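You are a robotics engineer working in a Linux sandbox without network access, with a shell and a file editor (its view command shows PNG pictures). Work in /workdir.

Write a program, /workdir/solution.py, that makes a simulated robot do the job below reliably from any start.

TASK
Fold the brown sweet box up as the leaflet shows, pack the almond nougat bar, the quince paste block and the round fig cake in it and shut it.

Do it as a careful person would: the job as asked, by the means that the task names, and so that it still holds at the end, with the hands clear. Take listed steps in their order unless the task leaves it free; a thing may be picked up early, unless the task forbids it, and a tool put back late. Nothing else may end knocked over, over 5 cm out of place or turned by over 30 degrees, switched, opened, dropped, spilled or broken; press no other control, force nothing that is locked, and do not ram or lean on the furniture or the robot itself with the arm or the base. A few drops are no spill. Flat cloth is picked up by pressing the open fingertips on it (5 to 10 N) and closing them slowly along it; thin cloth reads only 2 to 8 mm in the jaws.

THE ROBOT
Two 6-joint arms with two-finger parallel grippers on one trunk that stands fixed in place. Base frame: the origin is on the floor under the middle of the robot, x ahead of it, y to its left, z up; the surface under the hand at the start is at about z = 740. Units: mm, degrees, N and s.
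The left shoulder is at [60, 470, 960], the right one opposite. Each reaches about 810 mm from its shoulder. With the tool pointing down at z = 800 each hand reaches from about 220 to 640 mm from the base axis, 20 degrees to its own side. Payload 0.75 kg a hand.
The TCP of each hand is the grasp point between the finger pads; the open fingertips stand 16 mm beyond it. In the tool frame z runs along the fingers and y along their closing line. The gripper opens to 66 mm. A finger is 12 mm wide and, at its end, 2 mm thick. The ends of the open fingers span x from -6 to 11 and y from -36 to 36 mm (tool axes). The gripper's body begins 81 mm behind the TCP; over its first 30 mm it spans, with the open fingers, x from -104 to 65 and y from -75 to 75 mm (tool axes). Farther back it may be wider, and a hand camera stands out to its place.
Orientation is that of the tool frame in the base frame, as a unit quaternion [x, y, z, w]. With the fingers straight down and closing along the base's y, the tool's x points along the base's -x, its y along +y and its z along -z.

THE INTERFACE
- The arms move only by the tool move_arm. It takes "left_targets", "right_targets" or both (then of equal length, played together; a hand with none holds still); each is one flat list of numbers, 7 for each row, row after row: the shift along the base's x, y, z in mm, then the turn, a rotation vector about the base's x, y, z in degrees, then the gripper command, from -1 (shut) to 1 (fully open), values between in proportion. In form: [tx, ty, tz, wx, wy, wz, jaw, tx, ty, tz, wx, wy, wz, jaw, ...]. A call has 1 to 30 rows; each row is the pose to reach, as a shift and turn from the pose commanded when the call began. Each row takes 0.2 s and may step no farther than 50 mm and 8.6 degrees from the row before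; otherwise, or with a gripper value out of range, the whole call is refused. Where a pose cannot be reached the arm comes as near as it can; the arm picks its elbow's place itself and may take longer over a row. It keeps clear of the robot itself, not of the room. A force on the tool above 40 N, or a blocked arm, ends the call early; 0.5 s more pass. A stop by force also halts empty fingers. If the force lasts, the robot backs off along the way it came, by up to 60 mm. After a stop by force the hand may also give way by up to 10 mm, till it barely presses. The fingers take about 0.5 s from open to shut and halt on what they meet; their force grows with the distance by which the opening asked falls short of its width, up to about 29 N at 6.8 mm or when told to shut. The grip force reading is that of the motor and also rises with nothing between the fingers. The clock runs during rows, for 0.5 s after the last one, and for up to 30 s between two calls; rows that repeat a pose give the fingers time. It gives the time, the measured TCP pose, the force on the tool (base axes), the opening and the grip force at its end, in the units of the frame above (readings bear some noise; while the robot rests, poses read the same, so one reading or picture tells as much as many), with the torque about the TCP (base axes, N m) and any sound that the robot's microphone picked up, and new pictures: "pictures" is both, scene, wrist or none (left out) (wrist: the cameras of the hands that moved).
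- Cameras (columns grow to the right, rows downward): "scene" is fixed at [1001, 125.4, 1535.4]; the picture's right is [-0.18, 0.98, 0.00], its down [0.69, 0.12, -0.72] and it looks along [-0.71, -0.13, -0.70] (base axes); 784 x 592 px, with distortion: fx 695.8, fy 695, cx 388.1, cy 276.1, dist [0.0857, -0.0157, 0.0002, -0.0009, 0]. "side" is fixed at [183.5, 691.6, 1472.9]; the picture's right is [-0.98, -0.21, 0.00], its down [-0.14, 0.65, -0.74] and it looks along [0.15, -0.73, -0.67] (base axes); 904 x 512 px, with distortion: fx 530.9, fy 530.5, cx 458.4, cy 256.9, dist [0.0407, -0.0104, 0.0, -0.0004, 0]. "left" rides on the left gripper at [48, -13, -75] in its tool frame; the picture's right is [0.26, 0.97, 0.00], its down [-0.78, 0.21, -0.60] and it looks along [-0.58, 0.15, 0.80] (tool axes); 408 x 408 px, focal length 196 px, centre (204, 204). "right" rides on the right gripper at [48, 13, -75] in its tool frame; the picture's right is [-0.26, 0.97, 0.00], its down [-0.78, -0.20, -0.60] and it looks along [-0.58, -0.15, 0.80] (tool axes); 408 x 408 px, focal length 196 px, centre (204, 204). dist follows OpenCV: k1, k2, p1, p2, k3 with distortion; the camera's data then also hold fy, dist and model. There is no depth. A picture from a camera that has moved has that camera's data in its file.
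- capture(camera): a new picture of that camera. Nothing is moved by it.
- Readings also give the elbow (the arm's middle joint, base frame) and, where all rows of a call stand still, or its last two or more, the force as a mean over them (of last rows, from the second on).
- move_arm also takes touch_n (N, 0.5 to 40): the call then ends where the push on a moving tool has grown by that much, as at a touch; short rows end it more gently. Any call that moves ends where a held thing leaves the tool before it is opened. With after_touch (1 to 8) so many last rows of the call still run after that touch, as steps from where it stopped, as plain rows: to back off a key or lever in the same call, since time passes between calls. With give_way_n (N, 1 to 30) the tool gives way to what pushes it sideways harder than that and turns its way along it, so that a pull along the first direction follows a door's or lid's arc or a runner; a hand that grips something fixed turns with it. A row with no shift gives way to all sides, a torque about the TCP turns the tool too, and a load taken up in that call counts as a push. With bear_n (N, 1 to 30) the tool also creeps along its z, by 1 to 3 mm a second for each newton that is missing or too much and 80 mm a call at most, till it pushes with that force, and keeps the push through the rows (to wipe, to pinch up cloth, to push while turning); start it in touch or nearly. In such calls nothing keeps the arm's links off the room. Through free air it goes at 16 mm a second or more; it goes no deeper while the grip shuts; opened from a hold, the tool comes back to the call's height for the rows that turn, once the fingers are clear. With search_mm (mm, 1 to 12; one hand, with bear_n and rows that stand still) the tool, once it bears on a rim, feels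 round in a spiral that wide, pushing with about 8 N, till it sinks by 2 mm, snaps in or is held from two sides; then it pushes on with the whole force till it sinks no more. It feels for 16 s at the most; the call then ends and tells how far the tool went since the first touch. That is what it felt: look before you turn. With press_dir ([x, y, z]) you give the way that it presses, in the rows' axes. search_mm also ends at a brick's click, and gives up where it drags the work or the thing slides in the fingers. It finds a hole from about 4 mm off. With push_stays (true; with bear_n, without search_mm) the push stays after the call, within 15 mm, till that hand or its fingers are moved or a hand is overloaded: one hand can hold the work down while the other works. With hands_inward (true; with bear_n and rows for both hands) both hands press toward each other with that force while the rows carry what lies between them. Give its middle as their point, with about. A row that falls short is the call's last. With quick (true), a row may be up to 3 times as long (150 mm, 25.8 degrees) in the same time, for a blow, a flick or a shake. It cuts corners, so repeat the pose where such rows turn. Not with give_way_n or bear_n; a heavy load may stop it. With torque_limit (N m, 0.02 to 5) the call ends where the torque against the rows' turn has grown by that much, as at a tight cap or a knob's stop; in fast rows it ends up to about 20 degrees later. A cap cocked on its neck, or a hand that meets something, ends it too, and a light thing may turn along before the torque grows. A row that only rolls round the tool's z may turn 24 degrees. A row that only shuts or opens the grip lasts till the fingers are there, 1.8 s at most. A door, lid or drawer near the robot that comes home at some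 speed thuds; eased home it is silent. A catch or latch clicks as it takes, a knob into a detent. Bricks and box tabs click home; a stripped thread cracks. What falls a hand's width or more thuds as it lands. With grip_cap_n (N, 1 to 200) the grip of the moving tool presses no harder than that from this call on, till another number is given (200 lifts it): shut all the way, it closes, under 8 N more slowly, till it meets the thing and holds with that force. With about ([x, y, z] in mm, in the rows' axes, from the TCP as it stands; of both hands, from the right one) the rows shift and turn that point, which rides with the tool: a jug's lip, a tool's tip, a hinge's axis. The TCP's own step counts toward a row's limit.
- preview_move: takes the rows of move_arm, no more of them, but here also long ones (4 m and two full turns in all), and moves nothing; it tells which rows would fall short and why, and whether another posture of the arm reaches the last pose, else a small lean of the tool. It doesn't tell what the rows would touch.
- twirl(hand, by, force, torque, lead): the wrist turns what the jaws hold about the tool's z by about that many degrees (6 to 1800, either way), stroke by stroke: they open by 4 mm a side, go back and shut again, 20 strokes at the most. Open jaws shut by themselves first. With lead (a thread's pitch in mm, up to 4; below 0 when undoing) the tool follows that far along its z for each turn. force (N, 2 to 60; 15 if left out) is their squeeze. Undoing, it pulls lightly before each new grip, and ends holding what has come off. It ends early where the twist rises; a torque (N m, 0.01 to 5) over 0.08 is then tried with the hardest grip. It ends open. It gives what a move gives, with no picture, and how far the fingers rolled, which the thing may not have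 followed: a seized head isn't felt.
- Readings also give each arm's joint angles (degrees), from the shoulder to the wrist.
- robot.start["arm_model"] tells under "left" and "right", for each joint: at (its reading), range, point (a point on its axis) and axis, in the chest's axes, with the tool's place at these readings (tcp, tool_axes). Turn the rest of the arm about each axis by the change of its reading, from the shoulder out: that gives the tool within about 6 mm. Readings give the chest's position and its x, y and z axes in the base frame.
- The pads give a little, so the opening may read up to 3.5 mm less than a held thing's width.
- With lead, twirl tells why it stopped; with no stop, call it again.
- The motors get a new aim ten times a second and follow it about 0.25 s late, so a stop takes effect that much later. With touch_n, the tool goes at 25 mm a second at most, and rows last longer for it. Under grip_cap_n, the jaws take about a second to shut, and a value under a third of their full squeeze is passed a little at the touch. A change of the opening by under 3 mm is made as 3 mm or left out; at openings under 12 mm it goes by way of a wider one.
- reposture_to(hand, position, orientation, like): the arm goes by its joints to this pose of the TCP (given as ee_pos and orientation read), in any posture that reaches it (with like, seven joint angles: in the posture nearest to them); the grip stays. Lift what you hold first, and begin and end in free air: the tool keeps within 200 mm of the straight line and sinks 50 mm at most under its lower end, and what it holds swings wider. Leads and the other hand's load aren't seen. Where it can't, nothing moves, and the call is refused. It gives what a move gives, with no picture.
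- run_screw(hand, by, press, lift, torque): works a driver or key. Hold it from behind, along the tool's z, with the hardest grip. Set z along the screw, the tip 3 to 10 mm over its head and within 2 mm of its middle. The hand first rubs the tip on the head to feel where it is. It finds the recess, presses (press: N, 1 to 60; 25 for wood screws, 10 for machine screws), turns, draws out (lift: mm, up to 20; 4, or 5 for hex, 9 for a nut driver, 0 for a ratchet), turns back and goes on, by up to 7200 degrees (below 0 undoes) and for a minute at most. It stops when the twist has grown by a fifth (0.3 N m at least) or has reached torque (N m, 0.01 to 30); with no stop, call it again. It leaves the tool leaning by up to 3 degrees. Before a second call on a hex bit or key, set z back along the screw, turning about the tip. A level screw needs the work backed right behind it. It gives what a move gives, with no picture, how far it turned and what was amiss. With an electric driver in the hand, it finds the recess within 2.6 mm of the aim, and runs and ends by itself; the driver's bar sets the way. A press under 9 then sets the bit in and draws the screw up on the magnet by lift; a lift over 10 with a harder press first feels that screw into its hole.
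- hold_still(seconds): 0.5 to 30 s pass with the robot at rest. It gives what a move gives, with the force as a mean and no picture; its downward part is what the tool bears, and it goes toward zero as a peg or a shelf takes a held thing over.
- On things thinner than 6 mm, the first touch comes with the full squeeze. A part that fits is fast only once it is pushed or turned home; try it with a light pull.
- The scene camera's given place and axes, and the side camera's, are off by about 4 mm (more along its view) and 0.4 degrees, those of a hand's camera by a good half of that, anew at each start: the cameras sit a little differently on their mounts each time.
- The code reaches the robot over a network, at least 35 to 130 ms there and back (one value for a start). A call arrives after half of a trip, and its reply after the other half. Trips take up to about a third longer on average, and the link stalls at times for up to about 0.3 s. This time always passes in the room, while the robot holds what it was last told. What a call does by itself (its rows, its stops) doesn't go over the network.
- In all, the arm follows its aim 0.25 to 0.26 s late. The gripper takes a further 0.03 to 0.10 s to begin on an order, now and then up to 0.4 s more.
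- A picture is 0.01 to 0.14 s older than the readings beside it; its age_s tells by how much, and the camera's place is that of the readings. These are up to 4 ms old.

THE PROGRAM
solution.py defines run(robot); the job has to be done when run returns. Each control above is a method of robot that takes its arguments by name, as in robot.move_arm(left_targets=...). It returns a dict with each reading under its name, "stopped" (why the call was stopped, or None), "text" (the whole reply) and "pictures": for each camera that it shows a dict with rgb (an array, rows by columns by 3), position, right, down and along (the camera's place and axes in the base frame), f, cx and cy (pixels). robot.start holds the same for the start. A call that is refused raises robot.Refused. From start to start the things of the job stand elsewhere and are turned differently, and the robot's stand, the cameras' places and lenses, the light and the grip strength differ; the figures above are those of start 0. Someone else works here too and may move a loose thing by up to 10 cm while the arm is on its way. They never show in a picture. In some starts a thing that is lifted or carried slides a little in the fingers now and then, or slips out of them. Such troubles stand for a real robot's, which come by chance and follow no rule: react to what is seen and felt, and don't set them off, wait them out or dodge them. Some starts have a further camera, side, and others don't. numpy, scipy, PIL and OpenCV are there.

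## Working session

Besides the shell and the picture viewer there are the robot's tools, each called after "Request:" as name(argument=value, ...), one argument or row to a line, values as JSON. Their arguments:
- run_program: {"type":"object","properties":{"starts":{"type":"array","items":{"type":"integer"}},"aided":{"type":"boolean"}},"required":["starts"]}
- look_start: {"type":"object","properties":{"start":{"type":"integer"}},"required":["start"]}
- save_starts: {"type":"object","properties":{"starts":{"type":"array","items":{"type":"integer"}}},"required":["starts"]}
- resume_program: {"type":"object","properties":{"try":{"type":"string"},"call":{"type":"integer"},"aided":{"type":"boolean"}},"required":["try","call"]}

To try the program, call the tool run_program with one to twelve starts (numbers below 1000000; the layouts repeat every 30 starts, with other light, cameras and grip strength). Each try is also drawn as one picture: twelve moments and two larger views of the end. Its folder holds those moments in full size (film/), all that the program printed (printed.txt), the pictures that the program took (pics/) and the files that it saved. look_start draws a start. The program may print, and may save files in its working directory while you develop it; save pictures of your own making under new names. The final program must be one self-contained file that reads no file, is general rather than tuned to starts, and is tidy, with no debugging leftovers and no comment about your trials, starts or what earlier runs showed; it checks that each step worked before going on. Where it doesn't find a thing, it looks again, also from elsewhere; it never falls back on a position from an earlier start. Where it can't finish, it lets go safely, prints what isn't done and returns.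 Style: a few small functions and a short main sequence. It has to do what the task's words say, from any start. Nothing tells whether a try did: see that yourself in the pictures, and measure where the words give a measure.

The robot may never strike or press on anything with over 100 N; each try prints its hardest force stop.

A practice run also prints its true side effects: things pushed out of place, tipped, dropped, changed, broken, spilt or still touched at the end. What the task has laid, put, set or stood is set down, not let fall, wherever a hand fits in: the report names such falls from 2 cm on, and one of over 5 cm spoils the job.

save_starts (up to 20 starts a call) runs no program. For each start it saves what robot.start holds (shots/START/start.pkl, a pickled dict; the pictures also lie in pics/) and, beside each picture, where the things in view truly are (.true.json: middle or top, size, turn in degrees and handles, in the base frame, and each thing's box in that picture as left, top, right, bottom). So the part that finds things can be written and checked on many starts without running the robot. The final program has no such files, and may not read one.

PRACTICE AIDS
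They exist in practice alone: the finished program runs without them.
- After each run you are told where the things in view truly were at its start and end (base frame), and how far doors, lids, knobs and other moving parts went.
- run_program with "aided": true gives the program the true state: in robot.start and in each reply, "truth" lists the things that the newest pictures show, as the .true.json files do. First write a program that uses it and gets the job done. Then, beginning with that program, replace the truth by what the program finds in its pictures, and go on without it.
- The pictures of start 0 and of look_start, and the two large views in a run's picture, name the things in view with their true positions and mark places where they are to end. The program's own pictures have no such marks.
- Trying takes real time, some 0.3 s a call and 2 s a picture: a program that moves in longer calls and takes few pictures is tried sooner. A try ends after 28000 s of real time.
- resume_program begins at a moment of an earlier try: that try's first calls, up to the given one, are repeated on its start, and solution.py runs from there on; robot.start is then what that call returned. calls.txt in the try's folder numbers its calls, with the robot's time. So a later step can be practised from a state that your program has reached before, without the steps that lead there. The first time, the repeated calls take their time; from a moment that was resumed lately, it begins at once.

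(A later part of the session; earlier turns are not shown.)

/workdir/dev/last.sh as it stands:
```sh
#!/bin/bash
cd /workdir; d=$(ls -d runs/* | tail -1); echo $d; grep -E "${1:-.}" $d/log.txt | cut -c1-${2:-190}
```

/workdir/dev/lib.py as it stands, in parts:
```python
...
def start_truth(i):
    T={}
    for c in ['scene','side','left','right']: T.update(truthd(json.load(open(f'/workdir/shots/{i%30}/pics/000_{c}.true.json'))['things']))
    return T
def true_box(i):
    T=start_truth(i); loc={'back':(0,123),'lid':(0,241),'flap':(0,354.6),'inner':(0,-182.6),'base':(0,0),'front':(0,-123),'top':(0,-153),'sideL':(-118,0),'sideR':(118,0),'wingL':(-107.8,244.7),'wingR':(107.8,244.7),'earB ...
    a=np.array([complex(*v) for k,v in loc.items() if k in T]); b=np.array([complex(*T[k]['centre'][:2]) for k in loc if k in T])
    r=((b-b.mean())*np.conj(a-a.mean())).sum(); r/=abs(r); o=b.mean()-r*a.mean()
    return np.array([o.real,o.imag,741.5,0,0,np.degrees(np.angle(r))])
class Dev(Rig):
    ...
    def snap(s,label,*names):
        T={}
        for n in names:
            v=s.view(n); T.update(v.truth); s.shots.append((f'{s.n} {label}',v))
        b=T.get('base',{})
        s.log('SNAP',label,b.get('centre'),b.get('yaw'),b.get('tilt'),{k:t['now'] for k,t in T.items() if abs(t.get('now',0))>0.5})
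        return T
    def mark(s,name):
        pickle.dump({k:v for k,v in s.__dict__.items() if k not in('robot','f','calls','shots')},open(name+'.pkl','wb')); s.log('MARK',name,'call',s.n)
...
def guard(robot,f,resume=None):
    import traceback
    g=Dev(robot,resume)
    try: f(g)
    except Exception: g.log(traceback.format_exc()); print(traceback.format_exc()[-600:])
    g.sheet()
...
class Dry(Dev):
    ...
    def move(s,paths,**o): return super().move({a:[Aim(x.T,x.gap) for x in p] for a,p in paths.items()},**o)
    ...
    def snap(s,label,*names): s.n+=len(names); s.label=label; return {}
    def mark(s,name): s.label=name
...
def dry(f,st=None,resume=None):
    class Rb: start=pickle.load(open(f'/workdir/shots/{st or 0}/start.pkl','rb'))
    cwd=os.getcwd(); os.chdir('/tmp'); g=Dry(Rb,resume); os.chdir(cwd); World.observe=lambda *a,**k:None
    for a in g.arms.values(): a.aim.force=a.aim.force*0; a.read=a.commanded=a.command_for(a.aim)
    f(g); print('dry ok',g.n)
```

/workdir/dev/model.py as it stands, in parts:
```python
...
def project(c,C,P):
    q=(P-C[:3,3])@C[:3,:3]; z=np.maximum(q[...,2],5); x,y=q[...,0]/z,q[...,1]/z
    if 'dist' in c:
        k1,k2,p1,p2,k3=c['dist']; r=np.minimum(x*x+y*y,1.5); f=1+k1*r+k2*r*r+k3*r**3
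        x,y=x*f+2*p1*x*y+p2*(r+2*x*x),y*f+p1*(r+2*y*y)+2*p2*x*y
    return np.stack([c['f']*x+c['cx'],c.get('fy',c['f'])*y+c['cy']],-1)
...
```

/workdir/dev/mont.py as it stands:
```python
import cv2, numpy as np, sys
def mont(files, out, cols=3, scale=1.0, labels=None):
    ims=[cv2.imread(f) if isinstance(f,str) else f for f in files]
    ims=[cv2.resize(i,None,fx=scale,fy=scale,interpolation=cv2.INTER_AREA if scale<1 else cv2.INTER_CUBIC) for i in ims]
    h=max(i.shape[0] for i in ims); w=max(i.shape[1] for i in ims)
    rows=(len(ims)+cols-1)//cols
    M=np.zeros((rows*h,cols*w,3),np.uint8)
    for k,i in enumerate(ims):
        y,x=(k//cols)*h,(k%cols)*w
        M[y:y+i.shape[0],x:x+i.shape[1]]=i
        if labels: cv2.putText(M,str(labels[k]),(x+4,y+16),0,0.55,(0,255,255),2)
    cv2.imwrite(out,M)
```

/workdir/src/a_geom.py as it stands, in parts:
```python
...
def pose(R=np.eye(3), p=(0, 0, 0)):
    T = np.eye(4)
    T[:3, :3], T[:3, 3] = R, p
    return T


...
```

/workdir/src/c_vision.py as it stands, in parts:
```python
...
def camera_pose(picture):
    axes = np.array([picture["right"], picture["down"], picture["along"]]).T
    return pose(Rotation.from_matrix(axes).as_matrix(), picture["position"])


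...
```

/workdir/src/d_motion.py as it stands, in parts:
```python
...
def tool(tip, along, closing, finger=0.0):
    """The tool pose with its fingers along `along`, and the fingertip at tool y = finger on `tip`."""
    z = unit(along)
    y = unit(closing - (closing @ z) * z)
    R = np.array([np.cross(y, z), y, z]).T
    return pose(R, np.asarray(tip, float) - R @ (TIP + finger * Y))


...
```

View /workdir/runs/014_start19/sheet.png

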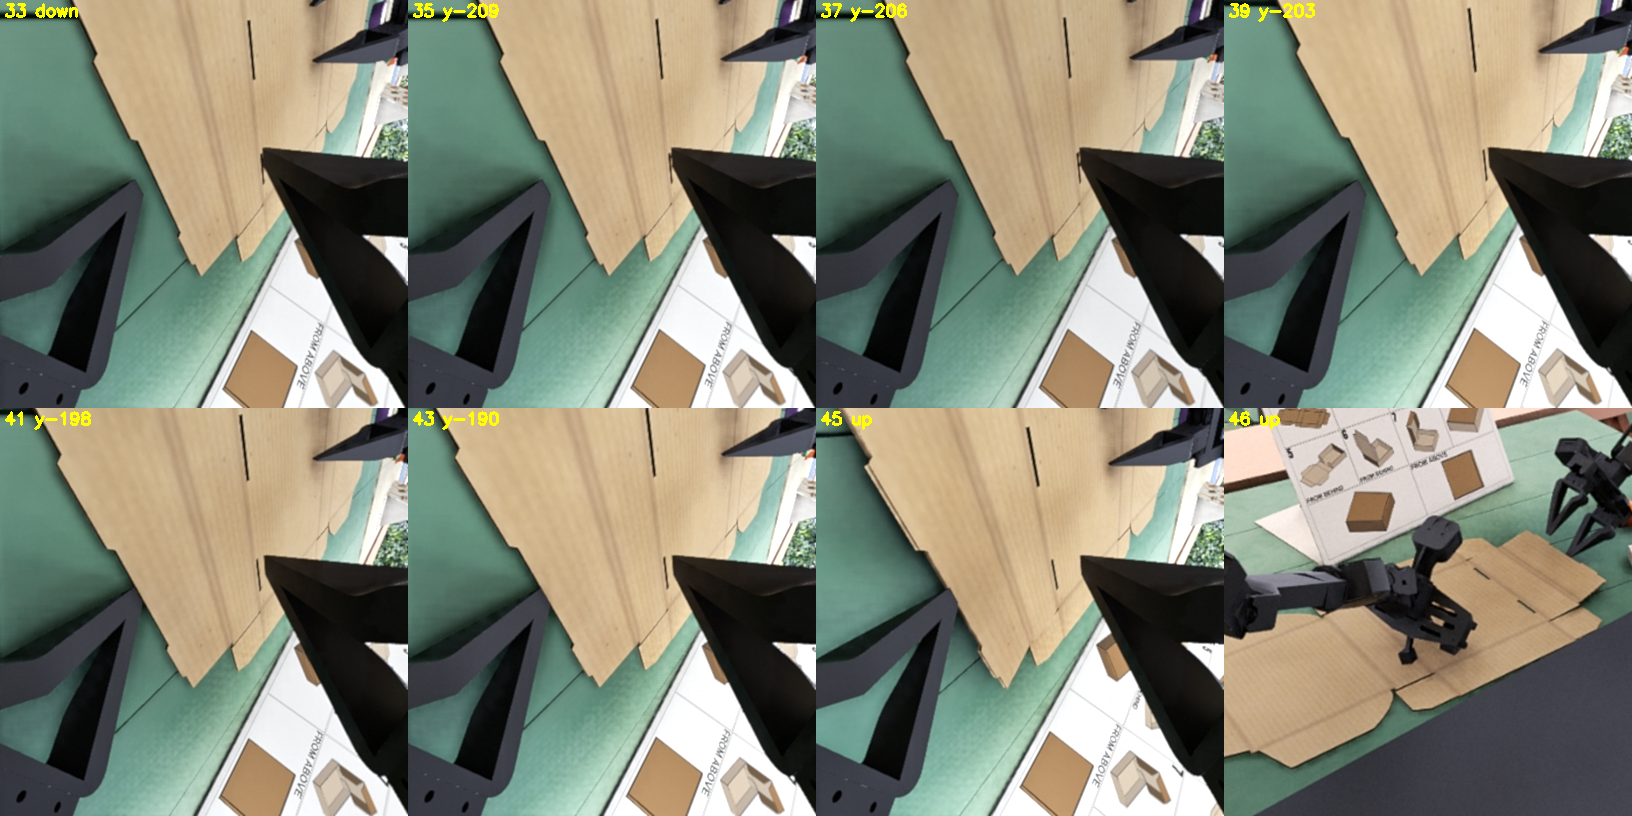

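```bash
cd /workdir; cat > solution.py <<'E'
import sys; sys.path.insert(0,'/workdir/dev')
from lib import *
def main(g):
    L,R=g.L,g.R; w=g.world; B=w.box; Rb=B[:3,:3]
    gap=66; al=rot(Y,6)@-Z
    def P(a,r=53,dz=0): return B@tool([91.5+r*np.cos(np.radians(a)),20,r*np.sin(np.radians(a))+dz-1.5],al,-X,-gap/2)
    F=lambda b:Rb@(rot(Y,-b)@[-10,0,1])
    g.go(R,pose(p=20*Z)@R.aim.T); g.go(R,P(0,59,15),gap); g.go(R,P(0,58,0),speed=4)
    g.go(R,P(0,58,0),force=-5*Z)
    g.go(R,P(0,52,0),force=-8*Z,speed=3)
    g.go(R,P(0,52,0),force=Rb@[-10,0,-10]); g.snap('push','right'); g.mark('push')
    last=0
    for a in(8,16,25,40,60):
        g.move({R:[Aim(P(b,52),gap,F(b)) for b in np.linspace(last,a,4)[1:]]},speed=5); last=a; g.snap(f'a{a}','right')
    g.go(R,P(60,53)); g.go(R,P(60,53,50)); g.snap('rel','right','scene','side'); g.mark('rel')
def run(robot): guard(robot,main,'/workdir/runs/012_start19/down.pkl')
if __name__=='__main__': dry(main,19,'/workdir/runs/012_start19/down.pkl')
E
python3 solution.py
```

```text
dry ok 49
```

Request:
resume_program(
  try="012_start19",
  call=27,
  aided=true,
)

```text
start 19: the program ran to its end; ended at 61 s after 22 calls; force stops 0; side effects: sweet box is still touched; picture: runs/015_start19/film.png
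truly, at the start (base frame, mm): brown sweet box middle [404.0, -196.0, 741.0], turned -3.0 degrees; almond nougat bar middle [308.0, -535.0, 750.0], turned -124.0 degrees; brown sweet box inside top [404.0, -194.0, 743.0], turned -3.0 degrees; quince paste block middle [447.0, -585.0, 751.0], turned -19.0 degrees; round fig cake middle [399.0, 275.0, 751.0], turned 48.0 degrees; brown sweet box left lid wing middle [307.0, 54.0, 741.0], turned to 0.0 degrees (shut 90.0, open 0.0); brown sweet box left back ear middle [292.0, -68.0, 741.0], turned to 0.0 degrees (shut 90.0, open 0.0); brown sweet box lid middle [415.0, 45.0, 741.0], turned to 0.0 degrees (shut 90.0, open 0.0); brown sweet box back wall middle [409.0, -72.0, 741.0], turned to -0.0 degrees (shut 90.0, open 0.0); brown sweet box left side middle [286.0, -190.0, 741.0], turned to 0.0 degrees (shut 90.0, open 0.0); brown sweet box lid flap middle [420.0, 159.0, 741.0], turned to 0.0 degrees (shut 90.0, open 0.0); brown sweet box right lid wing middle [523.0, 44.0, 741.0], turned to 0.0 degrees (shut 90.0, open 0.0); brown sweet box right back ear middle [527.0, -79.0, 741.0], turned to 0.0 degrees (shut 90.0, open 0.0); brown sweet box inner wall middle [395.0, -378.0, 741.0], turned to -0.0 degrees (shut 90.0, open 0.0); brown sweet box wall top middle [396.0, -349.0, 741.0], turned to -0.0 degrees (shut 90.0, open 0.0); brown sweet box front wall middle [398.0, -319.0, 741.0], turned to -0.0 degrees (shut 90.0, open 0.0)
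truly, at the end (base frame, mm): brown sweet box middle [399.0, -198.0, 741.0], turned -4.0 degrees; almond nougat bar middle [308.0, -535.0, 750.0], turned -124.0 degrees; brown sweet box inside top [399.0, -196.0, 743.0], turned -4.0 degrees; quince paste block middle [447.0, -585.0, 751.0], turned -19.0 degrees; round fig cake middle [399.0, 275.0, 751.0], turned 48.0 degrees; brown sweet box left side middle [281.0, -190.0, 742.0], turned to 0.0 degrees (shut 90.0, open 0.0); brown sweet box back wall middle [407.0, -75.0, 741.0], turned to 0.0 degrees (shut 90.0, open 0.0); brown sweet box left back ear middle [289.0, -68.0, 742.0], turned to 0.1 degrees (shut 90.0, open 0.0); brown sweet box right side middle [517.0, -205.0, 742.0], turned to 0.0 degrees (shut 90.0, open 0.0); brown sweet box right back ear middle [525.0, -83.0, 742.0], turned to 0.0 degrees (shut 90.0, open 0.0); brown sweet box front wall middle [391.0, -321.0, 742.0], turned to 0.0 degrees (shut 90.0, open 0.0); brown sweet box left front ear middle [274.0, -313.0, 742.0], turned to 0.0 degrees (shut 90.0, open 0.0); brown sweet box right front ear middle [509.0, -327.0, 742.0], turned to 0.0 degrees (shut 90.0, open 0.0); brown sweet box lid middle [414.0, 43.0, 742.0], turned to -0.0 degrees (shut 90.0, open 0.0); brown sweet box wall top middle [390.0, -351.0, 742.0], turned to -0.0 degrees (shut 90.0, open 0.0); brown sweet box left lid wing middle [307.0, 53.0, 742.0], turned to 0.0 degrees (shut 90.0, open 0.0)
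truly, parts that move: brown sweet box left lid wing turns from 90 (shut) to 0 (open) degrees: 0 at the start, 0 to 0 on the way, 0 at the end; brown sweet box left back ear turns from 90 (shut) to 0 (open) degrees: 0 at the start, 0 to 0.1 on the way, 0.1 at the end; brown sweet box lid turns from 90 (shut) to 0 (open) degrees: 0 at the start, 0 to 0 on the way, -0 at the end; brown sweet box back wall turns from 90 (shut) to 0 (open) degrees: -0 at the start, -0 to -0 on the way, 0 at the end; brown sweet box left side turns from 90 (shut) to 0 (open) degrees: 0 at the start, 0 to 0 on the way, 0 at the end; brown sweet box lid flap turns from 90 (shut) to 0 (open) degrees: 0 at the start, 0 to 0 on the way, 0 at the end; brown sweet box right lid wing turns from 90 (shut) to 0 (open) degrees: 0 at the start, 0 to 0 on the way, 0 at the end; brown sweet box right back ear turns from 90 (shut) to 0 (open) degrees: 0 at the start, 0 to 0 on the way, 0 at the end
```

```bash
bash /workdir/dev/last.sh
```

```text
runs/015_start19
[28 t=44.1 w=2]   r 2 tip [136.9  27.6  23.8] miss [-1.  -1.2  0.6] w 31.5 F [ 6.8  2.9 -1.5]  
[29 t=45.5 w=4]   r 4 tip [116.2  21.1  17.1] miss [-1.5  1.1  0.1] w 66.1 F [ 3.   2.4 -0.8]  
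[30 t=46.9 w=5]   r 4 tip [116.2  19.5   3.1] miss [-0.5 -0.5  1.1] w 66.1 F [ 0.6 -0.1  0.9]  
[31 t=47.7 w=6]   r 1 tip [115.6  19.1   1.5] miss [-1.1 -0.9 -0.5] w 65.7 F [-4.4 -2.4  7.4]  
[32 t=48.9 w=9]   r 3 tip [113.3  18.    0.8] miss [ 2.6 -2.  -1.1] w 66.1 F [7.4 3.6 2.3]  
[33 t=50.0 w=10]   r 2 tip [112.3  17.6   1. ] miss [ 1.7 -2.4 -0.9] w 66.1 F [12.4  3.2  4.6]  
[34 t=50.0 w=11] SNAP push [404.0, -196.0, 741.0] -3.0 0 {}
[34 t=50.0 w=11] MARK push call 34
[35 t=51.7 w=14]   r 5 tip [110.1  15.7   7.1] miss [-0.  -4.3 -2.1] w 66.1 F [15.6  1.8 -3.5]  
[36 t=51.7 w=14] SNAP a8 [402.0, -197.0, 741.0] -3.0 0 {'sideR': 6.5}
[37 t=53.0 w=16]   r 3 tip [108.6  14.8  12.3] miss [-0.1 -5.2 -4. ] w 66.1 F [15.6  1.8 -4.3]  
[38 t=53.0 w=16] SNAP a16 [401.0, -197.0, 741.0] -3.0 0 {'sideR': 12.1}
[39 t=54.3 w=18]   r 3 tip [85.5 29.7 15.9] miss [-20.4   9.7  -8. ] w 66.1 F [ 4.9  3.6 -1.7]  
[40 t=54.3 w=19] SNAP a25 [399.0, -198.0, 741.0] -4.0 0 {}
[41 t=56.2 w=21]   r 6 tip [80.1 25.7 22.3] miss [-18.4   5.7 -13. ] w 66.1 F [ 5.9  3.  -1.7]  
[42 t=56.2 w=21] SNAP a40 [399.0, -198.0, 741.0] -4.0 0 {}
[43 t=58.2 w=23]   r 6 tip [70.  21.2 33.2] miss [-14.6   1.2 -13.8] w 66.1 F [ 5.8  3.6 -2.6]  
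[44 t=58.2 w=24] SNAP a60 [399.0, -198.0, 741.0] -4.0 0 {}
[45 t=59.3 w=25]   r 2 tip [81.5 24.3 46.9] miss [-3.7  4.3 -1. ] w 66.1 F [ 0.2 -0.3 -0.7]  
[46 t=60.3 w=27]   r 2 tip [82.8 23.8 98.2] miss [-2.4  3.8  0.4] w 66.1 F [ 0.2  0.7 -1.8]  
[49 t=60.3 w=29] SNAP rel [399.0, -198.0, 741.0] -4.0 0 {}
[49 t=60.3 w=29] MARK rel call 49
```

```bash
cd /workdir; cat > solution.py <<'E'
import sys; sys.path.insert(0,'/workdir/dev')
from lib import *
def main(g):
    L,R=g.L,g.R; w=g.world; B=w.box; Rb=B[:3,:3]
    gap=66; R0=tool([0,0,0],-Z,-X)[:3,:3]; U=np.array([-4,-33,16.])
    def P(a,r=53,dz=0,lean=8,roll=-2,yaw=8):
        Q=rot(Z,yaw)@rot(Y,lean)@rot(X,roll)@R0
        return B@pose(Q,np.array([91.5+r*np.cos(np.radians(a)),15,r*np.sin(np.radians(a))+dz-1.5])-Q@U)
    def both(T,f,**o): g.move({R:[Aim(T,gap,Rb@f)],L:[Aim(L.aim.T,50,Rb@[-f[0],0,-22])]},**o)
    F=lambda b,n=9:rot(Y,-b)@[-n,0,min(b/4,5)]
    g.go(R,pose(p=20*Z)@R.aim.T); g.go(R,P(0,59,15),gap); g.go(R,P(0,58,0),speed=4)
    g.go(R,P(0,58,0),force=-5*Z)
    g.go(R,P(0,53,0),force=-8*Z,speed=3)
    both(P(0),[-9,0,-10]); g.snap('push','right'); g.mark('push')
    both(P(7),F(7),speed=4); g.snap('lift','right')
    both(P(7,roll=25),F(7)); g.snap('roll','right')
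    both(P(7,roll=25,yaw=-10,lean=18),F(7)); g.snap('yaw','right'); g.mark('yaw')
    for a,n in((16,7),(25,5),(40,3),(60,2),(75,0),(90,0)):
        both(P(a,53-a/8,roll=25,yaw=-10,lean=18-a/5),F(a,n),speed=5); g.snap(f'a{a}','right')
    g.mark('a90')
    both(P(70,46,roll=25),[0,0,0]); g.snap('b70','right'); both(P(50,46,roll=25),[0,0,0]); g.snap('b50','right');  both(P(30,60,roll=25),[0,0,0]); g.snap('rel','right','scene','side'); g.mark('rel')
def run(robot): guard(robot,main,'/workdir/runs/012_start19/down.pkl')
if __name__=='__main__': dry(main,19,'/workdir/runs/012_start19/down.pkl')
E
python3 solution.py
```

```text
dry 51 a75 [('r', [62.0, 21.0, 54.0]), ('l', [-43.0, 31.0, 19.0])] {'hands': 16}
dry ok 60
```

Request:
resume_program(
  try="012_start19",
  call=27,
  aided=true,
)

```text
start 19: the program ran to its end; ended at 67 s after 33 calls; force stops 0; side effects: sweet box is still touched; picture: runs/016_start19/film.png
truly, at the start (base frame, mm): brown sweet box middle [404.0, -196.0, 741.0], turned -3.0 degrees; almond nougat bar middle [308.0, -535.0, 750.0], turned -124.0 degrees; brown sweet box inside top [404.0, -194.0, 743.0], turned -3.0 degrees; quince paste block middle [447.0, -585.0, 751.0], turned -19.0 degrees; round fig cake middle [399.0, 275.0, 751.0], turned 48.0 degrees; brown sweet box left lid wing middle [307.0, 54.0, 741.0], turned to 0.0 degrees (shut 90.0, open 0.0); brown sweet box left back ear middle [292.0, -68.0, 741.0], turned to 0.0 degrees (shut 90.0, open 0.0); brown sweet box lid middle [415.0, 45.0, 741.0], turned to 0.0 degrees (shut 90.0, open 0.0); brown sweet box back wall middle [409.0, -72.0, 741.0], turned to -0.0 degrees (shut 90.0, open 0.0); brown sweet box left side middle [286.0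, -190.0, 741.0], turned to 0.0 degrees (shut 90.0, open 0.0); brown sweet box lid flap middle [420.0, 159.0, 741.0], turned to 0.0 degrees (shut 90.0, open 0.0); brown sweet box right lid wing middle [523.0, 44.0, 741.0], turned to 0.0 degrees (shut 90.0, open 0.0); brown sweet box right back ear middle [527.0, -79.0, 741.0], turned to 0.0 degrees (shut 90.0, open 0.0); brown sweet box inner wall middle [395.0, -378.0, 741.0], turned to -0.0 degrees (shut 90.0, open 0.0); brown sweet box wall top middle [396.0, -349.0, 741.0], turned to -0.0 degrees (shut 90.0, open 0.0); brown sweet box front wall middle [398.0, -319.0, 741.0], turned to -0.0 degrees (shut 90.0, open 0.0)
truly, at the end (base frame, mm): brown sweet box middle [401.0, -198.0, 741.0], turned -4.0 degrees; almond nougat bar middle [308.0, -535.0, 750.0], turned -124.0 degrees; brown sweet box inside top [401.0, -196.0, 743.0], turned -4.0 degrees; quince paste block middle [447.0, -585.0, 751.0], turned -19.0 degrees; round fig cake middle [399.0, 275.0, 751.0], turned 48.0 degrees; brown sweet box right side middle [511.0, -206.0, 760.0], turned to 44.1 degrees (shut 90.0, open 0.0); brown sweet box left side middle [283.0, -189.0, 742.0], turned to 0.0 degrees (shut 90.0, open 0.0); brown sweet box back wall middle [410.0, -75.0, 741.0], turned to 0.0 degrees (shut 90.0, open 0.0); brown sweet box left back ear middle [292.0, -67.0, 742.0], turned to 0.1 degrees (shut 90.0, open 0.0); brown sweet box right back ear middle [520.0, -84.0, 760.0], turned to 0.0 degrees (shut 90.0, open 0.0); brown sweet box right front ear middle [502.0, -328.0, 760.0], turned to 0.0 degrees (shut 90.0, open 0.0); brown sweet box front wall middle [392.0, -321.0, 742.0], turned to 0.0 degrees (shut 90.0, open 0.0); brown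 sweet box left front ear middle [274.0, -311.0, 742.0], turned to 0.0 degrees (shut 90.0, open 0.0); brown sweet box wall top middle [389.0, -351.0, 742.0], turned to -0.0 degrees (shut 90.0, open 0.0); brown sweet box lid middle [418.0, 43.0, 742.0], turned to -0.0 degrees (shut 90.0, open 0.0); brown sweet box left lid wing middle [311.0, 54.0, 742.0], turned to 0.0 degrees (shut 90.0, open 0.0)
truly, parts that move: brown sweet box left lid wing turns from 90 (shut) to 0 (open) degrees: 0 at the start, 0 to 0 on the way, 0 at the end; brown sweet box left back ear turns from 90 (shut) to 0 (open) degrees: 0 at the start, 0 to 0.1 on the way, 0.1 at the end; brown sweet box lid turns from 90 (shut) to 0 (open) degrees: 0 at the start, 0 to 0 on the way, -0 at the end; brown sweet box back wall turns from 90 (shut) to 0 (open) degrees: -0 at the start, -0 to -0 on the way, 0 at the end; brown sweet box left side turns from 90 (shut) to 0 (open) degrees: 0 at the start, 0 to 0 on the way, 0 at the end; brown sweet box lid flap turns from 90 (shut) to 0 (open) degrees: 0 at the start, 0 to 0 on the way, 0 at the end; brown sweet box right lid wing turns from 90 (shut) to 0 (open) degrees: 0 at the start, 0 to 0 on the way, 0 at the end; brown sweet box right back ear turns from 90 (shut) to 0 (open) degrees: 0 at the start, 0 to 0 on the way, 0 at the end
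```

```bash
bash /workdir/dev/last.sh ' r |SNAP|MARK|Error'
```

```text
runs/016_start19
[28 t=44.1 w=2]   r 2 tip [136.9  27.6  23.8] miss [-1.  -1.2  0.6] w 31.5 F [ 6.8  2.9 -1.5]  
[29 t=45.7 w=4]   r 5 tip [118.6   4.8  18.5] miss [-0.5  0.8  0.2] w 66.1 F [ 6.6  4.3 -1.1]  
[30 t=47.1 w=6]   r 4 tip [117.2   3.6   2.9] miss [-0.9 -0.5 -0.4] w 66.1 F [0.4 0.1 0.9]  
[31 t=47.9 w=7]   r 1 tip [117.3   3.5   2.8] miss [-0.8 -0.5 -0.5] w 65.7 F [-3.4 -2.3  7.9]  
[32 t=49.1 w=9]   r 3 tip [115.4   2.6   2. ] miss [ 2.4 -1.4 -1.3] w 66.1 F [5.3 2.9 1.9]  
[33 t=50.1 w=11]   r 2 tip [113.9   2.    2.2] miss [ 0.8 -2.1 -1.1] w 66.1 F [10.   2.1  2.9]  
[34 t=50.1 w=11] SNAP push [404.0, -196.0, 741.0] -3.0 0 {}
[34 t=50.1 w=11] MARK push call 34
[35 t=51.7 w=14]   r 4 tip [112.8   0.6   8.3] miss [ 0.1 -3.4 -1.5] w 66.1 F [11.7  0.3 -2.5]  
[36 t=51.7 w=14] SNAP lift [403.0, -196.0, 741.0] -3.0 0 {'sideR': 6.0}
[37 t=53.4 w=17]   r 5 tip [112.    0.8   7.2] miss [-0.2 -3.7  0.4] w 66.1 F [11.9  0.8 -3.4]  
[38 t=53.4 w=18] SNAP roll [403.0, -196.0, 741.0] -3.0 0 {'sideR': 6.7}
[39 t=55.0 w=20]   r 4 tip [114.   10.9  13. ] miss [ 2.6 -3.9  0.5] w 66.1 F [ 4.5 -2.6  0.4]  
[40 t=55.0 w=21] SNAP yaw [403.0, -196.0, 741.0] -3.0 0 {'sideR': 6.9}
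[40 t=55.0 w=21] MARK yaw call 40
[41 t=56.1 w=23]   r 2 tip [110.4   7.4  18.6] miss [ 3.  -7.5  0.2] w 66.1 F [13.9  0.3 -4.1]  
[42 t=56.1 w=24] SNAP a16 [401.0, -198.0, 741.0] -4.0 0 {'sideR': 15.1}
[43 t=57.2 w=25]   r 2 tip [107.8   6.9  24.9] miss [ 4.4 -8.   0.6] w 66.1 F [13.5  0.4 -3.9]  
[44 t=57.2 w=26] SNAP a25 [401.0, -198.0, 741.0] -4.0 0 {'sideR': 24.1}
[45 t=58.7 w=28]   r 3 tip [100.7   6.9  34.5] miss [ 5.9 -8.   2.2] w 66.1 F [10.2  0.6 -3.2]  
[46 t=58.7 w=28] SNAP a40 [401.0, -198.0, 741.0] -4.0 0 {'sideR': 38.2}
[47 t=60.2 w=31]   r 4 tip [89.1  6.9 43.3] miss [ 8.5 -8.1  4.7] w 66.1 F [10.3 -0.4 -0.5]  
[48 t=60.2 w=31] SNAP a60 [401.0, -198.0, 741.0] -4.0 0 {'sideR': 55.9}
[49 t=61.6 w=34]   r 3 tip [78.8  7.1 47. ] miss [ 9.6 -7.8  7.4] w 66.1 F [8.5 0.7 0.8]  
[50 t=61.6 w=34] SNAP a75 [401.0, -198.0, 741.0] -4.0 0 {'sideR': 68.3}
[51 t=63.0 w=36]   r 3 tip [59.9 11.  39.6] miss [ 1.9 -3.9  2.1] w 66.1 F [ 7.1 -0.9  0. ]  
[52 t=63.0 w=37] SNAP a90 [401.0, -198.0, 741.0] -4.0 0 {'sideR': 89.8}
[52 t=63.0 w=37] MARK a90 call 52
[53 t=64.9 w=40]   r 5 tip [76.7  2.2 43. ] miss [ 1.4 -2.4 -0.5] w 66.1 F [-2.4 -1.8 -0.2]  
[54 t=64.9 w=40] SNAP b70 [401.0, -198.0, 741.0] -4.0 0 {'sideR': 68.8}
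[55 t=65.8 w=42]   r 1 tip [89.5  1.9 35.5] miss [ 0.4 -2.7 -0.1] w 66.1 F [-2.7 -1.3  1.5]  
[56 t=65.8 w=42] SNAP b50 [401.0, -198.0, 741.0] -4.0 0 {'sideR': 52.4}
[57 t=66.8 w=43]   r 1 tip [110.4   2.   28.8] miss [-1.2 -2.6 -1.6] w 66.1 F [-4.  -1.   1.3]  
[60 t=66.8 w=46] SNAP rel [401.0, -198.0, 741.0] -4.0 0 {'sideR': 44.1}
[60 t=66.8 w=46] MARK rel call 60
```

```bash
cd /workdir
cat > solution.py <<'E'
import sys; sys.path.insert(0,'/workdir/dev')
from lib import *
def main(g):
    L,R=g.L,g.R; w=g.world; w.x[[0,1,5]]+=[-3,-2,-1.3]; B=w.box; Rb=B[:3,:3]
    def P(a,r=40,off=3):
        return B@tool(np.array([91.5,-30,0])+rot(Y,-a)@[r,0,-off],rot(X,20)@rot(Y,np.interp(a,[40,90,150],[25,25,10]))@-Z,-X)
    g.go(R,pose(p=70*Z)@R.aim.T); g.go(R,pose(p=60*Z)@P(20,60),0); g.go(R,P(20,60)); g.go(R,P(25,50))
    g.move({R:[Aim(P(a,44,5),0) for a in(40,55,70)]},speed=8)
    def wait(t):
        if not isinstance(g,Dry): g.robot.hold_still(seconds=t); g.n+=1
    for top,t in((95,0),(95,5),(125,0),(155,0),(180,0),(180,5)):
        arc=np.linspace(70,top,int((top-50)/15))
        g.move({R:[Aim(P(a),0,Rb@rot(Y,-a)@(4*Z)) for a in arc]},speed=10)
        if t: wait(t)
        g.snap(f'a{top}','right')
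        g.move({R:[Aim(P(a,42,6),0) for a in np.r_[arc[::-1],55]]+[Aim(P(35,50,6),0)]},speed=15); g.snap('rel','right')
    wait(20); g.snap('late','right','scene'); g.mark('over')
def run(robot): guard(robot,main,'/workdir/runs/016_start19/rel.pkl')
if __name__=='__main__': dry(main,19,'/workdir/runs/016_start19/rel.pkl')
E
python3 solution.py
```

```text
dry 62  [('r', [154.0, -30.0, 88.0])] {'rlim': 2}Traceback (most recent call last):
  File "/workdir/solution.py", line 19, in <module>
    if __name__=='__main__': dry(main,19,'/workdir/runs/016_start19/rel.pkl')
                             ~~~^^^^^^^^^^^^^^^^^^^^^^^^^^^^^^^^^^^^^^^^^^^^^
  File "/workdir/dev/lib.py", line 132, in dry
    f(g); print('dry ok',g.n)
    ~^^^
  File "/workdir/solution.py", line 7, in main
    g.go(R,pose(p=70*Z)@R.aim.T); g.go(R,pose(p=60*Z)@P(20,60),0); g.go(R,P(20,60)); g.go(R,P(25,50))
                                                                   ~~~~^^^^^^^^^^^^
  File "/workdir/src/d_motion.py", line 114, in go
    return self.move({arm: [Aim(T, arm.aim.gap if gap is None else gap, force)]}, **options)
           ~~~~~~~~~^^^^^^^^^^^^^^^^^^^^^^^^^^^^^^^^^^^^^^^^^^^^^^^^^^^^^^^^^^^^^^^^^^^^^^^^
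  File "/workdir/dev/lib.py", line 122, in move
    def move(s,paths,**o): return super().move({a:[Aim(x.T,x.gap) for x in p] for a,p in paths.items()},**o)
                                  ~~~~~~~~~~~~^^^^^^^^^^^^^^^^^^^^^^^^^^^^^^^^^^^^^^^^^^^^^^^^^^^^^^^^^^^^^^
  File "/workdir/src/d_motion.py", line 92, in move
    rows[arm] += [(arm.command_for(step), step.gap) for step in steps]
                   ~~~~~~~~~~~~~~~^^^^^^
  File "/workdir/src/d_motion.py", line 66, in command_for
    raise Failed(f"the {self.hand} hand cannot reach {aim.T[:3, 3].round()}")
lib.Failed: the right hand cannot reach [ 557. -242.  814.]
```

```bash
cd /workdir; python3 - <<'E'
s=open('solution.py').read()
s=s.replace("[91.5,-30,0]","[91.5,-45,0]").replace("rot(X,20)@rot(Y,np.interp(a,[40,90,150],[25,25,10]))@-Z,-X)","rot(X,20)@rot(Y,12)@-Z,-X,-33)")
s=s.replace("P(20,60),0)","P(20,60),66)").replace("),0) for","),66) for").replace("P(a),0,","P(a),66,").replace("6),0)]","6),66)]")
open('solution.py','w').write(s)
E
python3 solution.py
```

```text
dry ok 91
```

Request:
resume_program(
  try="016_start19",
  call=60,
  aided=true,
)

```text
start 19: the program ran to its end; ended at 140 s after 34 calls; force stops 0; side effects: sweet box is still touched; picture: runs/017_start19/film.png
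truly, at the start (base frame, mm): brown sweet box middle [404.0, -196.0, 741.0], turned -3.0 degrees; almond nougat bar middle [308.0, -535.0, 750.0], turned -124.0 degrees; brown sweet box inside top [404.0, -194.0, 743.0], turned -3.0 degrees; quince paste block middle [447.0, -585.0, 751.0], turned -19.0 degrees; round fig cake middle [399.0, 275.0, 751.0], turned 48.0 degrees; brown sweet box left lid wing middle [307.0, 54.0, 741.0], turned to 0.0 degrees (shut 90.0, open 0.0); brown sweet box left back ear middle [292.0, -68.0, 741.0], turned to 0.0 degrees (shut 90.0, open 0.0); brown sweet box lid middle [415.0, 45.0, 741.0], turned to 0.0 degrees (shut 90.0, open 0.0); brown sweet box back wall middle [409.0, -72.0, 741.0], turned to -0.0 degrees (shut 90.0, open 0.0); brown sweet box left side middle [286.0, -190.0, 741.0], turned to 0.0 degrees (shut 90.0, open 0.0); brown sweet box lid flap middle [420.0, 159.0, 741.0], turned to 0.0 degrees (shut 90.0, open 0.0); brown sweet box right lid wing middle [523.0, 44.0, 741.0], turned to 0.0 degrees (shut 90.0, open 0.0); brown sweet box right back ear middle [527.0, -79.0, 741.0], turned to 0.0 degrees (shut 90.0, open 0.0); brown sweet box inner wall middle [395.0, -378.0, 741.0], turned to -0.0 degrees (shut 90.0, open 0.0); brown sweet box wall top middle [396.0, -349.0, 741.0], turned to -0.0 degrees (shut 90.0, open 0.0); brown sweet box front wall middle [398.0, -319.0, 741.0], turned to -0.0 degrees (shut 90.0, open 0.0)
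truly, at the end (base frame, mm): brown sweet box middle [400.0, -198.0, 741.0], turned -4.0 degrees; almond nougat bar middle [308.0, -535.0, 750.0], turned -124.0 degrees; brown sweet box inside top [400.0, -196.0, 743.0], turned -4.0 degrees; quince paste block middle [447.0, -585.0, 751.0], turned -19.0 degrees; round fig cake middle [399.0, 275.0, 751.0], turned 48.0 degrees; brown sweet box right side middle [493.0, -205.0, 768.0], turned to 86.5 degrees (shut 90.0, open 0.0); brown sweet box right front ear middle [490.0, -327.0, 768.0], turned to -12.1 degrees (shut 90.0, open 0.0); brown sweet box left side middle [282.0, -189.0, 742.0], turned to 0.0 degrees (shut 90.0, open 0.0); brown sweet box back wall middle [409.0, -75.0, 742.0], turned to 0.0 degrees (shut 90.0, open 0.0); brown sweet box left back ear middle [292.0, -67.0, 742.0], turned to 0.1 degrees (shut 90.0, open 0.0); brown sweet box front wall middle [390.0, -321.0, 742.0], turned to 0.0 degrees (shut 90.0, open 0.0); brown sweet box wall top middle [388.0, -351.0, 742.0], turned to -0.0 degrees (shut 90.0, open 0.0); brown sweet box right back ear middle [508.0, -84.0, 768.0], turned to -12.1 degrees (shut 90.0, open 0.0); brown sweet box inner wall middle [386.0, -380.0, 742.0], turned to -0.0 degrees (shut 90.0, open 0.0); brown sweet box left front ear middle [273.0, -311.0, 742.0], turned to 0.0 degrees (shut 90.0, open 0.0); brown sweet box lid middle [418.0, 43.0, 742.0], turned to -0.0 degrees (shut 90.0, open 0.0)
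truly, parts that move: brown sweet box left lid wing turns from 90 (shut) to 0 (open) degrees: 0 at the start, 0 to 0 on the way, 0 at the end; brown sweet box left back ear turns from 90 (shut) to 0 (open) degrees: 0 at the start, 0 to 0.1 on the way, 0.1 at the end; brown sweet box lid turns from 90 (shut) to 0 (open) degrees: 0 at the start, 0 to 0 on the way, -0 at the end; brown sweet box back wall turns from 90 (shut) to 0 (open) degrees: -0 at the start, -0 to -0 on the way, 0 at the end; brown sweet box left side turns from 90 (shut) to 0 (open) degrees: 0 at the start, 0 to 0 on the way, 0 at the end; brown sweet box lid flap turns from 90 (shut) to 0 (open) degrees: 0 at the start, 0 to 0 on the way, 0 at the end; brown sweet box right lid wing turns from 90 (shut) to 0 (open) degrees: 0 at the start, 0 to 0 on the way, 0 at the end; brown sweet box right back ear turns from 90 (shut) to 0 (open) degrees: 0 at the start, -27.9 to 0 on the way, -12.1 at the end
```

```bash
bash /workdir/dev/last.sh ' r |SNAP|MARK|Error'
```

```text
runs/017_start19
[61 t=68.4 w=2]   r 3 tip [114.8   7.9  98. ] miss [ 0.6 -1.4 -2.4] w 66.1 F [ 0.3  0.3 -1.1]  
[62 t=69.6 w=3]   r 3 tip [118.1 -48.   84.6] miss [ 1.5 -0.7  0.4] w 66.1 F [ 4.1  1.1 -0.6]  
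[63 t=70.8 w=5]   r 3 tip [117.6 -49.3  23.3] miss [ 0.9 -2.  -0.8] w 66.1 F [0.1 0.7 1. ]  
[64 t=71.6 w=6]   r 1 tip [105.4 -47.5  24. ] miss [-0.4 -0.2 -0.9] w 66.1 F [ 4.   0.8 -1.7]  
[65 t=73.4 w=9]   r 6 tip [ 80.8 -48.7  45.7] miss [ 1.9 -1.4 -0.4] w 66.1 F [ 5.2  0.6 -2.5]  
[66 t=75.2 w=11]   r 6 tip [ 60.7 -48.7  49.6] miss [ 2.  -1.3  3.1] w 66.1 F [7.2 0.1 1. ]  
[67 t=75.2 w=12] SNAP a95 [401.0, -198.0, 741.0] -4.0 0 {'sideR': 90.2}
[68 t=77.1 w=15]   r 6 tip [102.9 -46.3  31.1] miss [-0.7  1.   0.9] w 66.1 F [-4.3 -0.5  0.5]  
[69 t=77.1 w=16] SNAP rel [401.0, -198.0, 741.0] -4.0 0 {'sideR': 46.3}
[70 t=79.5 w=19]   r 8 tip [ 58.7 -47.9  47.1] miss [ 0.  -0.6  0.6] w 66.1 F [ 8.6  1.6 -1.7]  
[72 t=79.5 w=27] SNAP a95 [400.0, -198.0, 741.0] -4.0 0 {'sideR': 93.3}
[73 t=87.0 w=30]   r 6 tip [103.5 -47.3  31. ] miss [-0.2  0.1  0.8] w 66.1 F [-4.4 -1.7  0.9]  
[74 t=87.0 w=30] SNAP rel [400.0, -198.0, 741.0] -4.0 0 {'sideR': 53.2}
[75 t=90.1 w=35]   r 12 tip [ 40.3 -47.4  43.1] miss [ 1.5 -0.   2.1] w 66.1 F [ 7.   1.4 -0.9]  
[76 t=90.1 w=35] SNAP a125 [400.0, -198.0, 741.0] -4.0 0 {'sideR': 119.5}
[77 t=92.4 w=39]   r 8 tip [102.8 -48.   31. ] miss [-0.8 -0.6  0.8] w 66.1 F [-3.9 -0.6  1.4]  
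[78 t=92.4 w=39] SNAP rel [400.0, -198.0, 741.0] -4.0 0 {'sideR': 60.2}
[79 t=96.3 w=44]   r 16 tip [ 31.2 -47.3  33. ] miss [7.  0.1 6.9] w 66.1 F [ 4.2  0.2 10.7]  
[80 t=96.3 w=45] SNAP a155 [400.0, -198.0, 741.0] -4.0 0 {'sideR': 138.4, 'earFR': -6.5, 'earBR': -6.4}
[81 t=99.1 w=48]   r 10 tip [102.9 -48.5  30.1] miss [-0.7 -1.2 -0.2] w 66.1 F [-4.8 -1.2  1.4]  
[82 t=99.1 w=49] SNAP rel [400.0, -198.0, 741.0] -4.0 0 {'sideR': 71.5, 'earFR': -0.8, 'earBR': -0.8}
[83 t=103.4 w=54]   r 18 tip [ 33.8 -46.5  26.3] miss [14.6  0.8 16.9] w 65.7 F [ 0.8 -2.3 20.7]  
[84 t=103.4 w=55] SNAP a180 [400.0, -198.0, 741.0] -4.0 0 {'sideR': 143.2, 'earFR': -17.5, 'earBR': -17.5}
[85 t=106.3 w=59]   r 11 tip [102.6 -46.7  30.5] miss [-1.1  0.7  0.3] w 66.1 F [-3.7 -1.2  0.6]  
[86 t=106.3 w=60] SNAP rel [400.0, -198.0, 741.0] -4.0 0 {'sideR': 78.2, 'earFR': -5.9, 'earBR': -5.9}
[87 t=110.7 w=65]   r 18 tip [ 34.9 -45.5  24.9] miss [15.6  1.9 15.5] w 65.7 F [ 4.5 -2.4 18.9]  
[89 t=110.7 w=73] SNAP a180 [400.0, -198.0, 741.0] -4.0 0 {'sideR': 146.8, 'earFR': -27.9, 'earBR': -27.9}
[90 t=119.2 w=77]   r 11 tip [103.6 -47.   30.1] miss [ 0.   0.4 -0.1] w 66.1 F [-4.2 -1.4  0.8]  
[91 t=119.2 w=78] SNAP rel [400.0, -198.0, 741.0] -4.0 0 {'sideR': 86.5, 'earFR': -12.1, 'earBR': -12.1}
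[94 t=119.2 w=102] SNAP late [400.0, -198.0, 741.0] -4.0 0 {'sideR': 86.5, 'earFR': -12.1, 'earBR': -12.1}
[94 t=119.2 w=102] MARK over call 94
```

```bash
cd /workdir
cat > dev/an8.py <<'E'
import sys; sys.path.insert(0,'/workdir/dev')
from lib import *
names=set()
for i in range(30):
    T=start_truth(i); names|=set(T)
print(names-set(NAMES))
for i in range(30):
    T=start_truth(i); b=true_box(i)
    print(i,b[[0,1,5]].round(),[(k[:6],t.get('centre'),t.get('yaw'),t.get('size') if i<2 else '') for k,t in T.items() if k not in NAMES and not any(w in k for w in('nougat','quince','fig','inside'))])
E
python3 dev/an8.py
```

```text
{'round fig cake', 'quince paste block', 'brown sweet box inside', 'almond nougat bar'}
0 [370. -94.  21.] []
1 [349. -60.  33.] []
2 [344. -84.  18.] []
3 [395. -99.  28.] []
4 [ 376. -193.   -6.] []
5 [413. -74.  30.] []
6 [371.   5.  18.] []
7 [ 342. -158.    9.] []
8 [ 446. -137.   31.] []
9 [445.  35. 155.] []
10 [ 466. -164.    3.] []
11 [433. -39.  29.] []
12 [450. -44.   4.] []
13 [ 416. -107.    4.] []
14 [473. -37.   5.] []
15 [432. -50.  25.] []
16 [ 312. -122.   17.] []
17 [ 440. -121.   -9.] []
18 [427. -81.   3.] []
19 [ 404. -196.   -3.] []
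20 [409. -35.  10.] []
21 [418.  -1.  -4.] []
22 [434. -90. -10.] []
23 [438. -31.  22.] []
24 [ 420. -120.   16.] []
25 [428. -77.  43.] []
26 [438. -43.  -5.] []
27 [388. -78.   5.] []
28 [452. -27.   5.] []
29 [391. -95.  30.] []
```

```bash
cd /workdir; cat > dev/an9.py <<'E'
import sys; sys.path.insert(0,'/workdir/dev')
from lib import *
ims=[]
for i in range(30):
    st=pickle.load(open(f'/workdir/shots/{i}/start.pkl','rb'))
    cams=[st['pictures'][c] for c in('scene','side') if c in st['pictures']]; p=min(cams,key=lambda p:p['position'][0])
    s=4.5; xs=np.arange(950,100,-s); ys=np.arange(600,-700,-s); G=np.stack(np.meshgrid(xs,ys,[740.],indexing='ij'),-1)[:,:,0]
    uv=project(p,camera_pose(p),G).astype(np.float32); im=cv2.remap(p['rgb'][:,:,::-1],uv[...,0],uv[...,1],cv2.INTER_LINEAR)
    px=lambda P:np.c_[(600-P[:,1])/s,(950-P[:,0])/s].astype(np.int32)
    cv2.polylines(im,[px(np.array([[-145,-211],[145,-211],[145,376],[-145,376]])+[425,-130])],True,(0,0,255),1)
    for x in(600,700): cv2.polylines(im,[px(np.array([[x,600],[x,-700]]))],False,(255,255,0),1)
    ims.append(im)
mont(ims,'/workdir/m1.png',6,1,[str(i) for i in range(30)])
E
python3 dev/an9.py
```

```text
(no output)
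```

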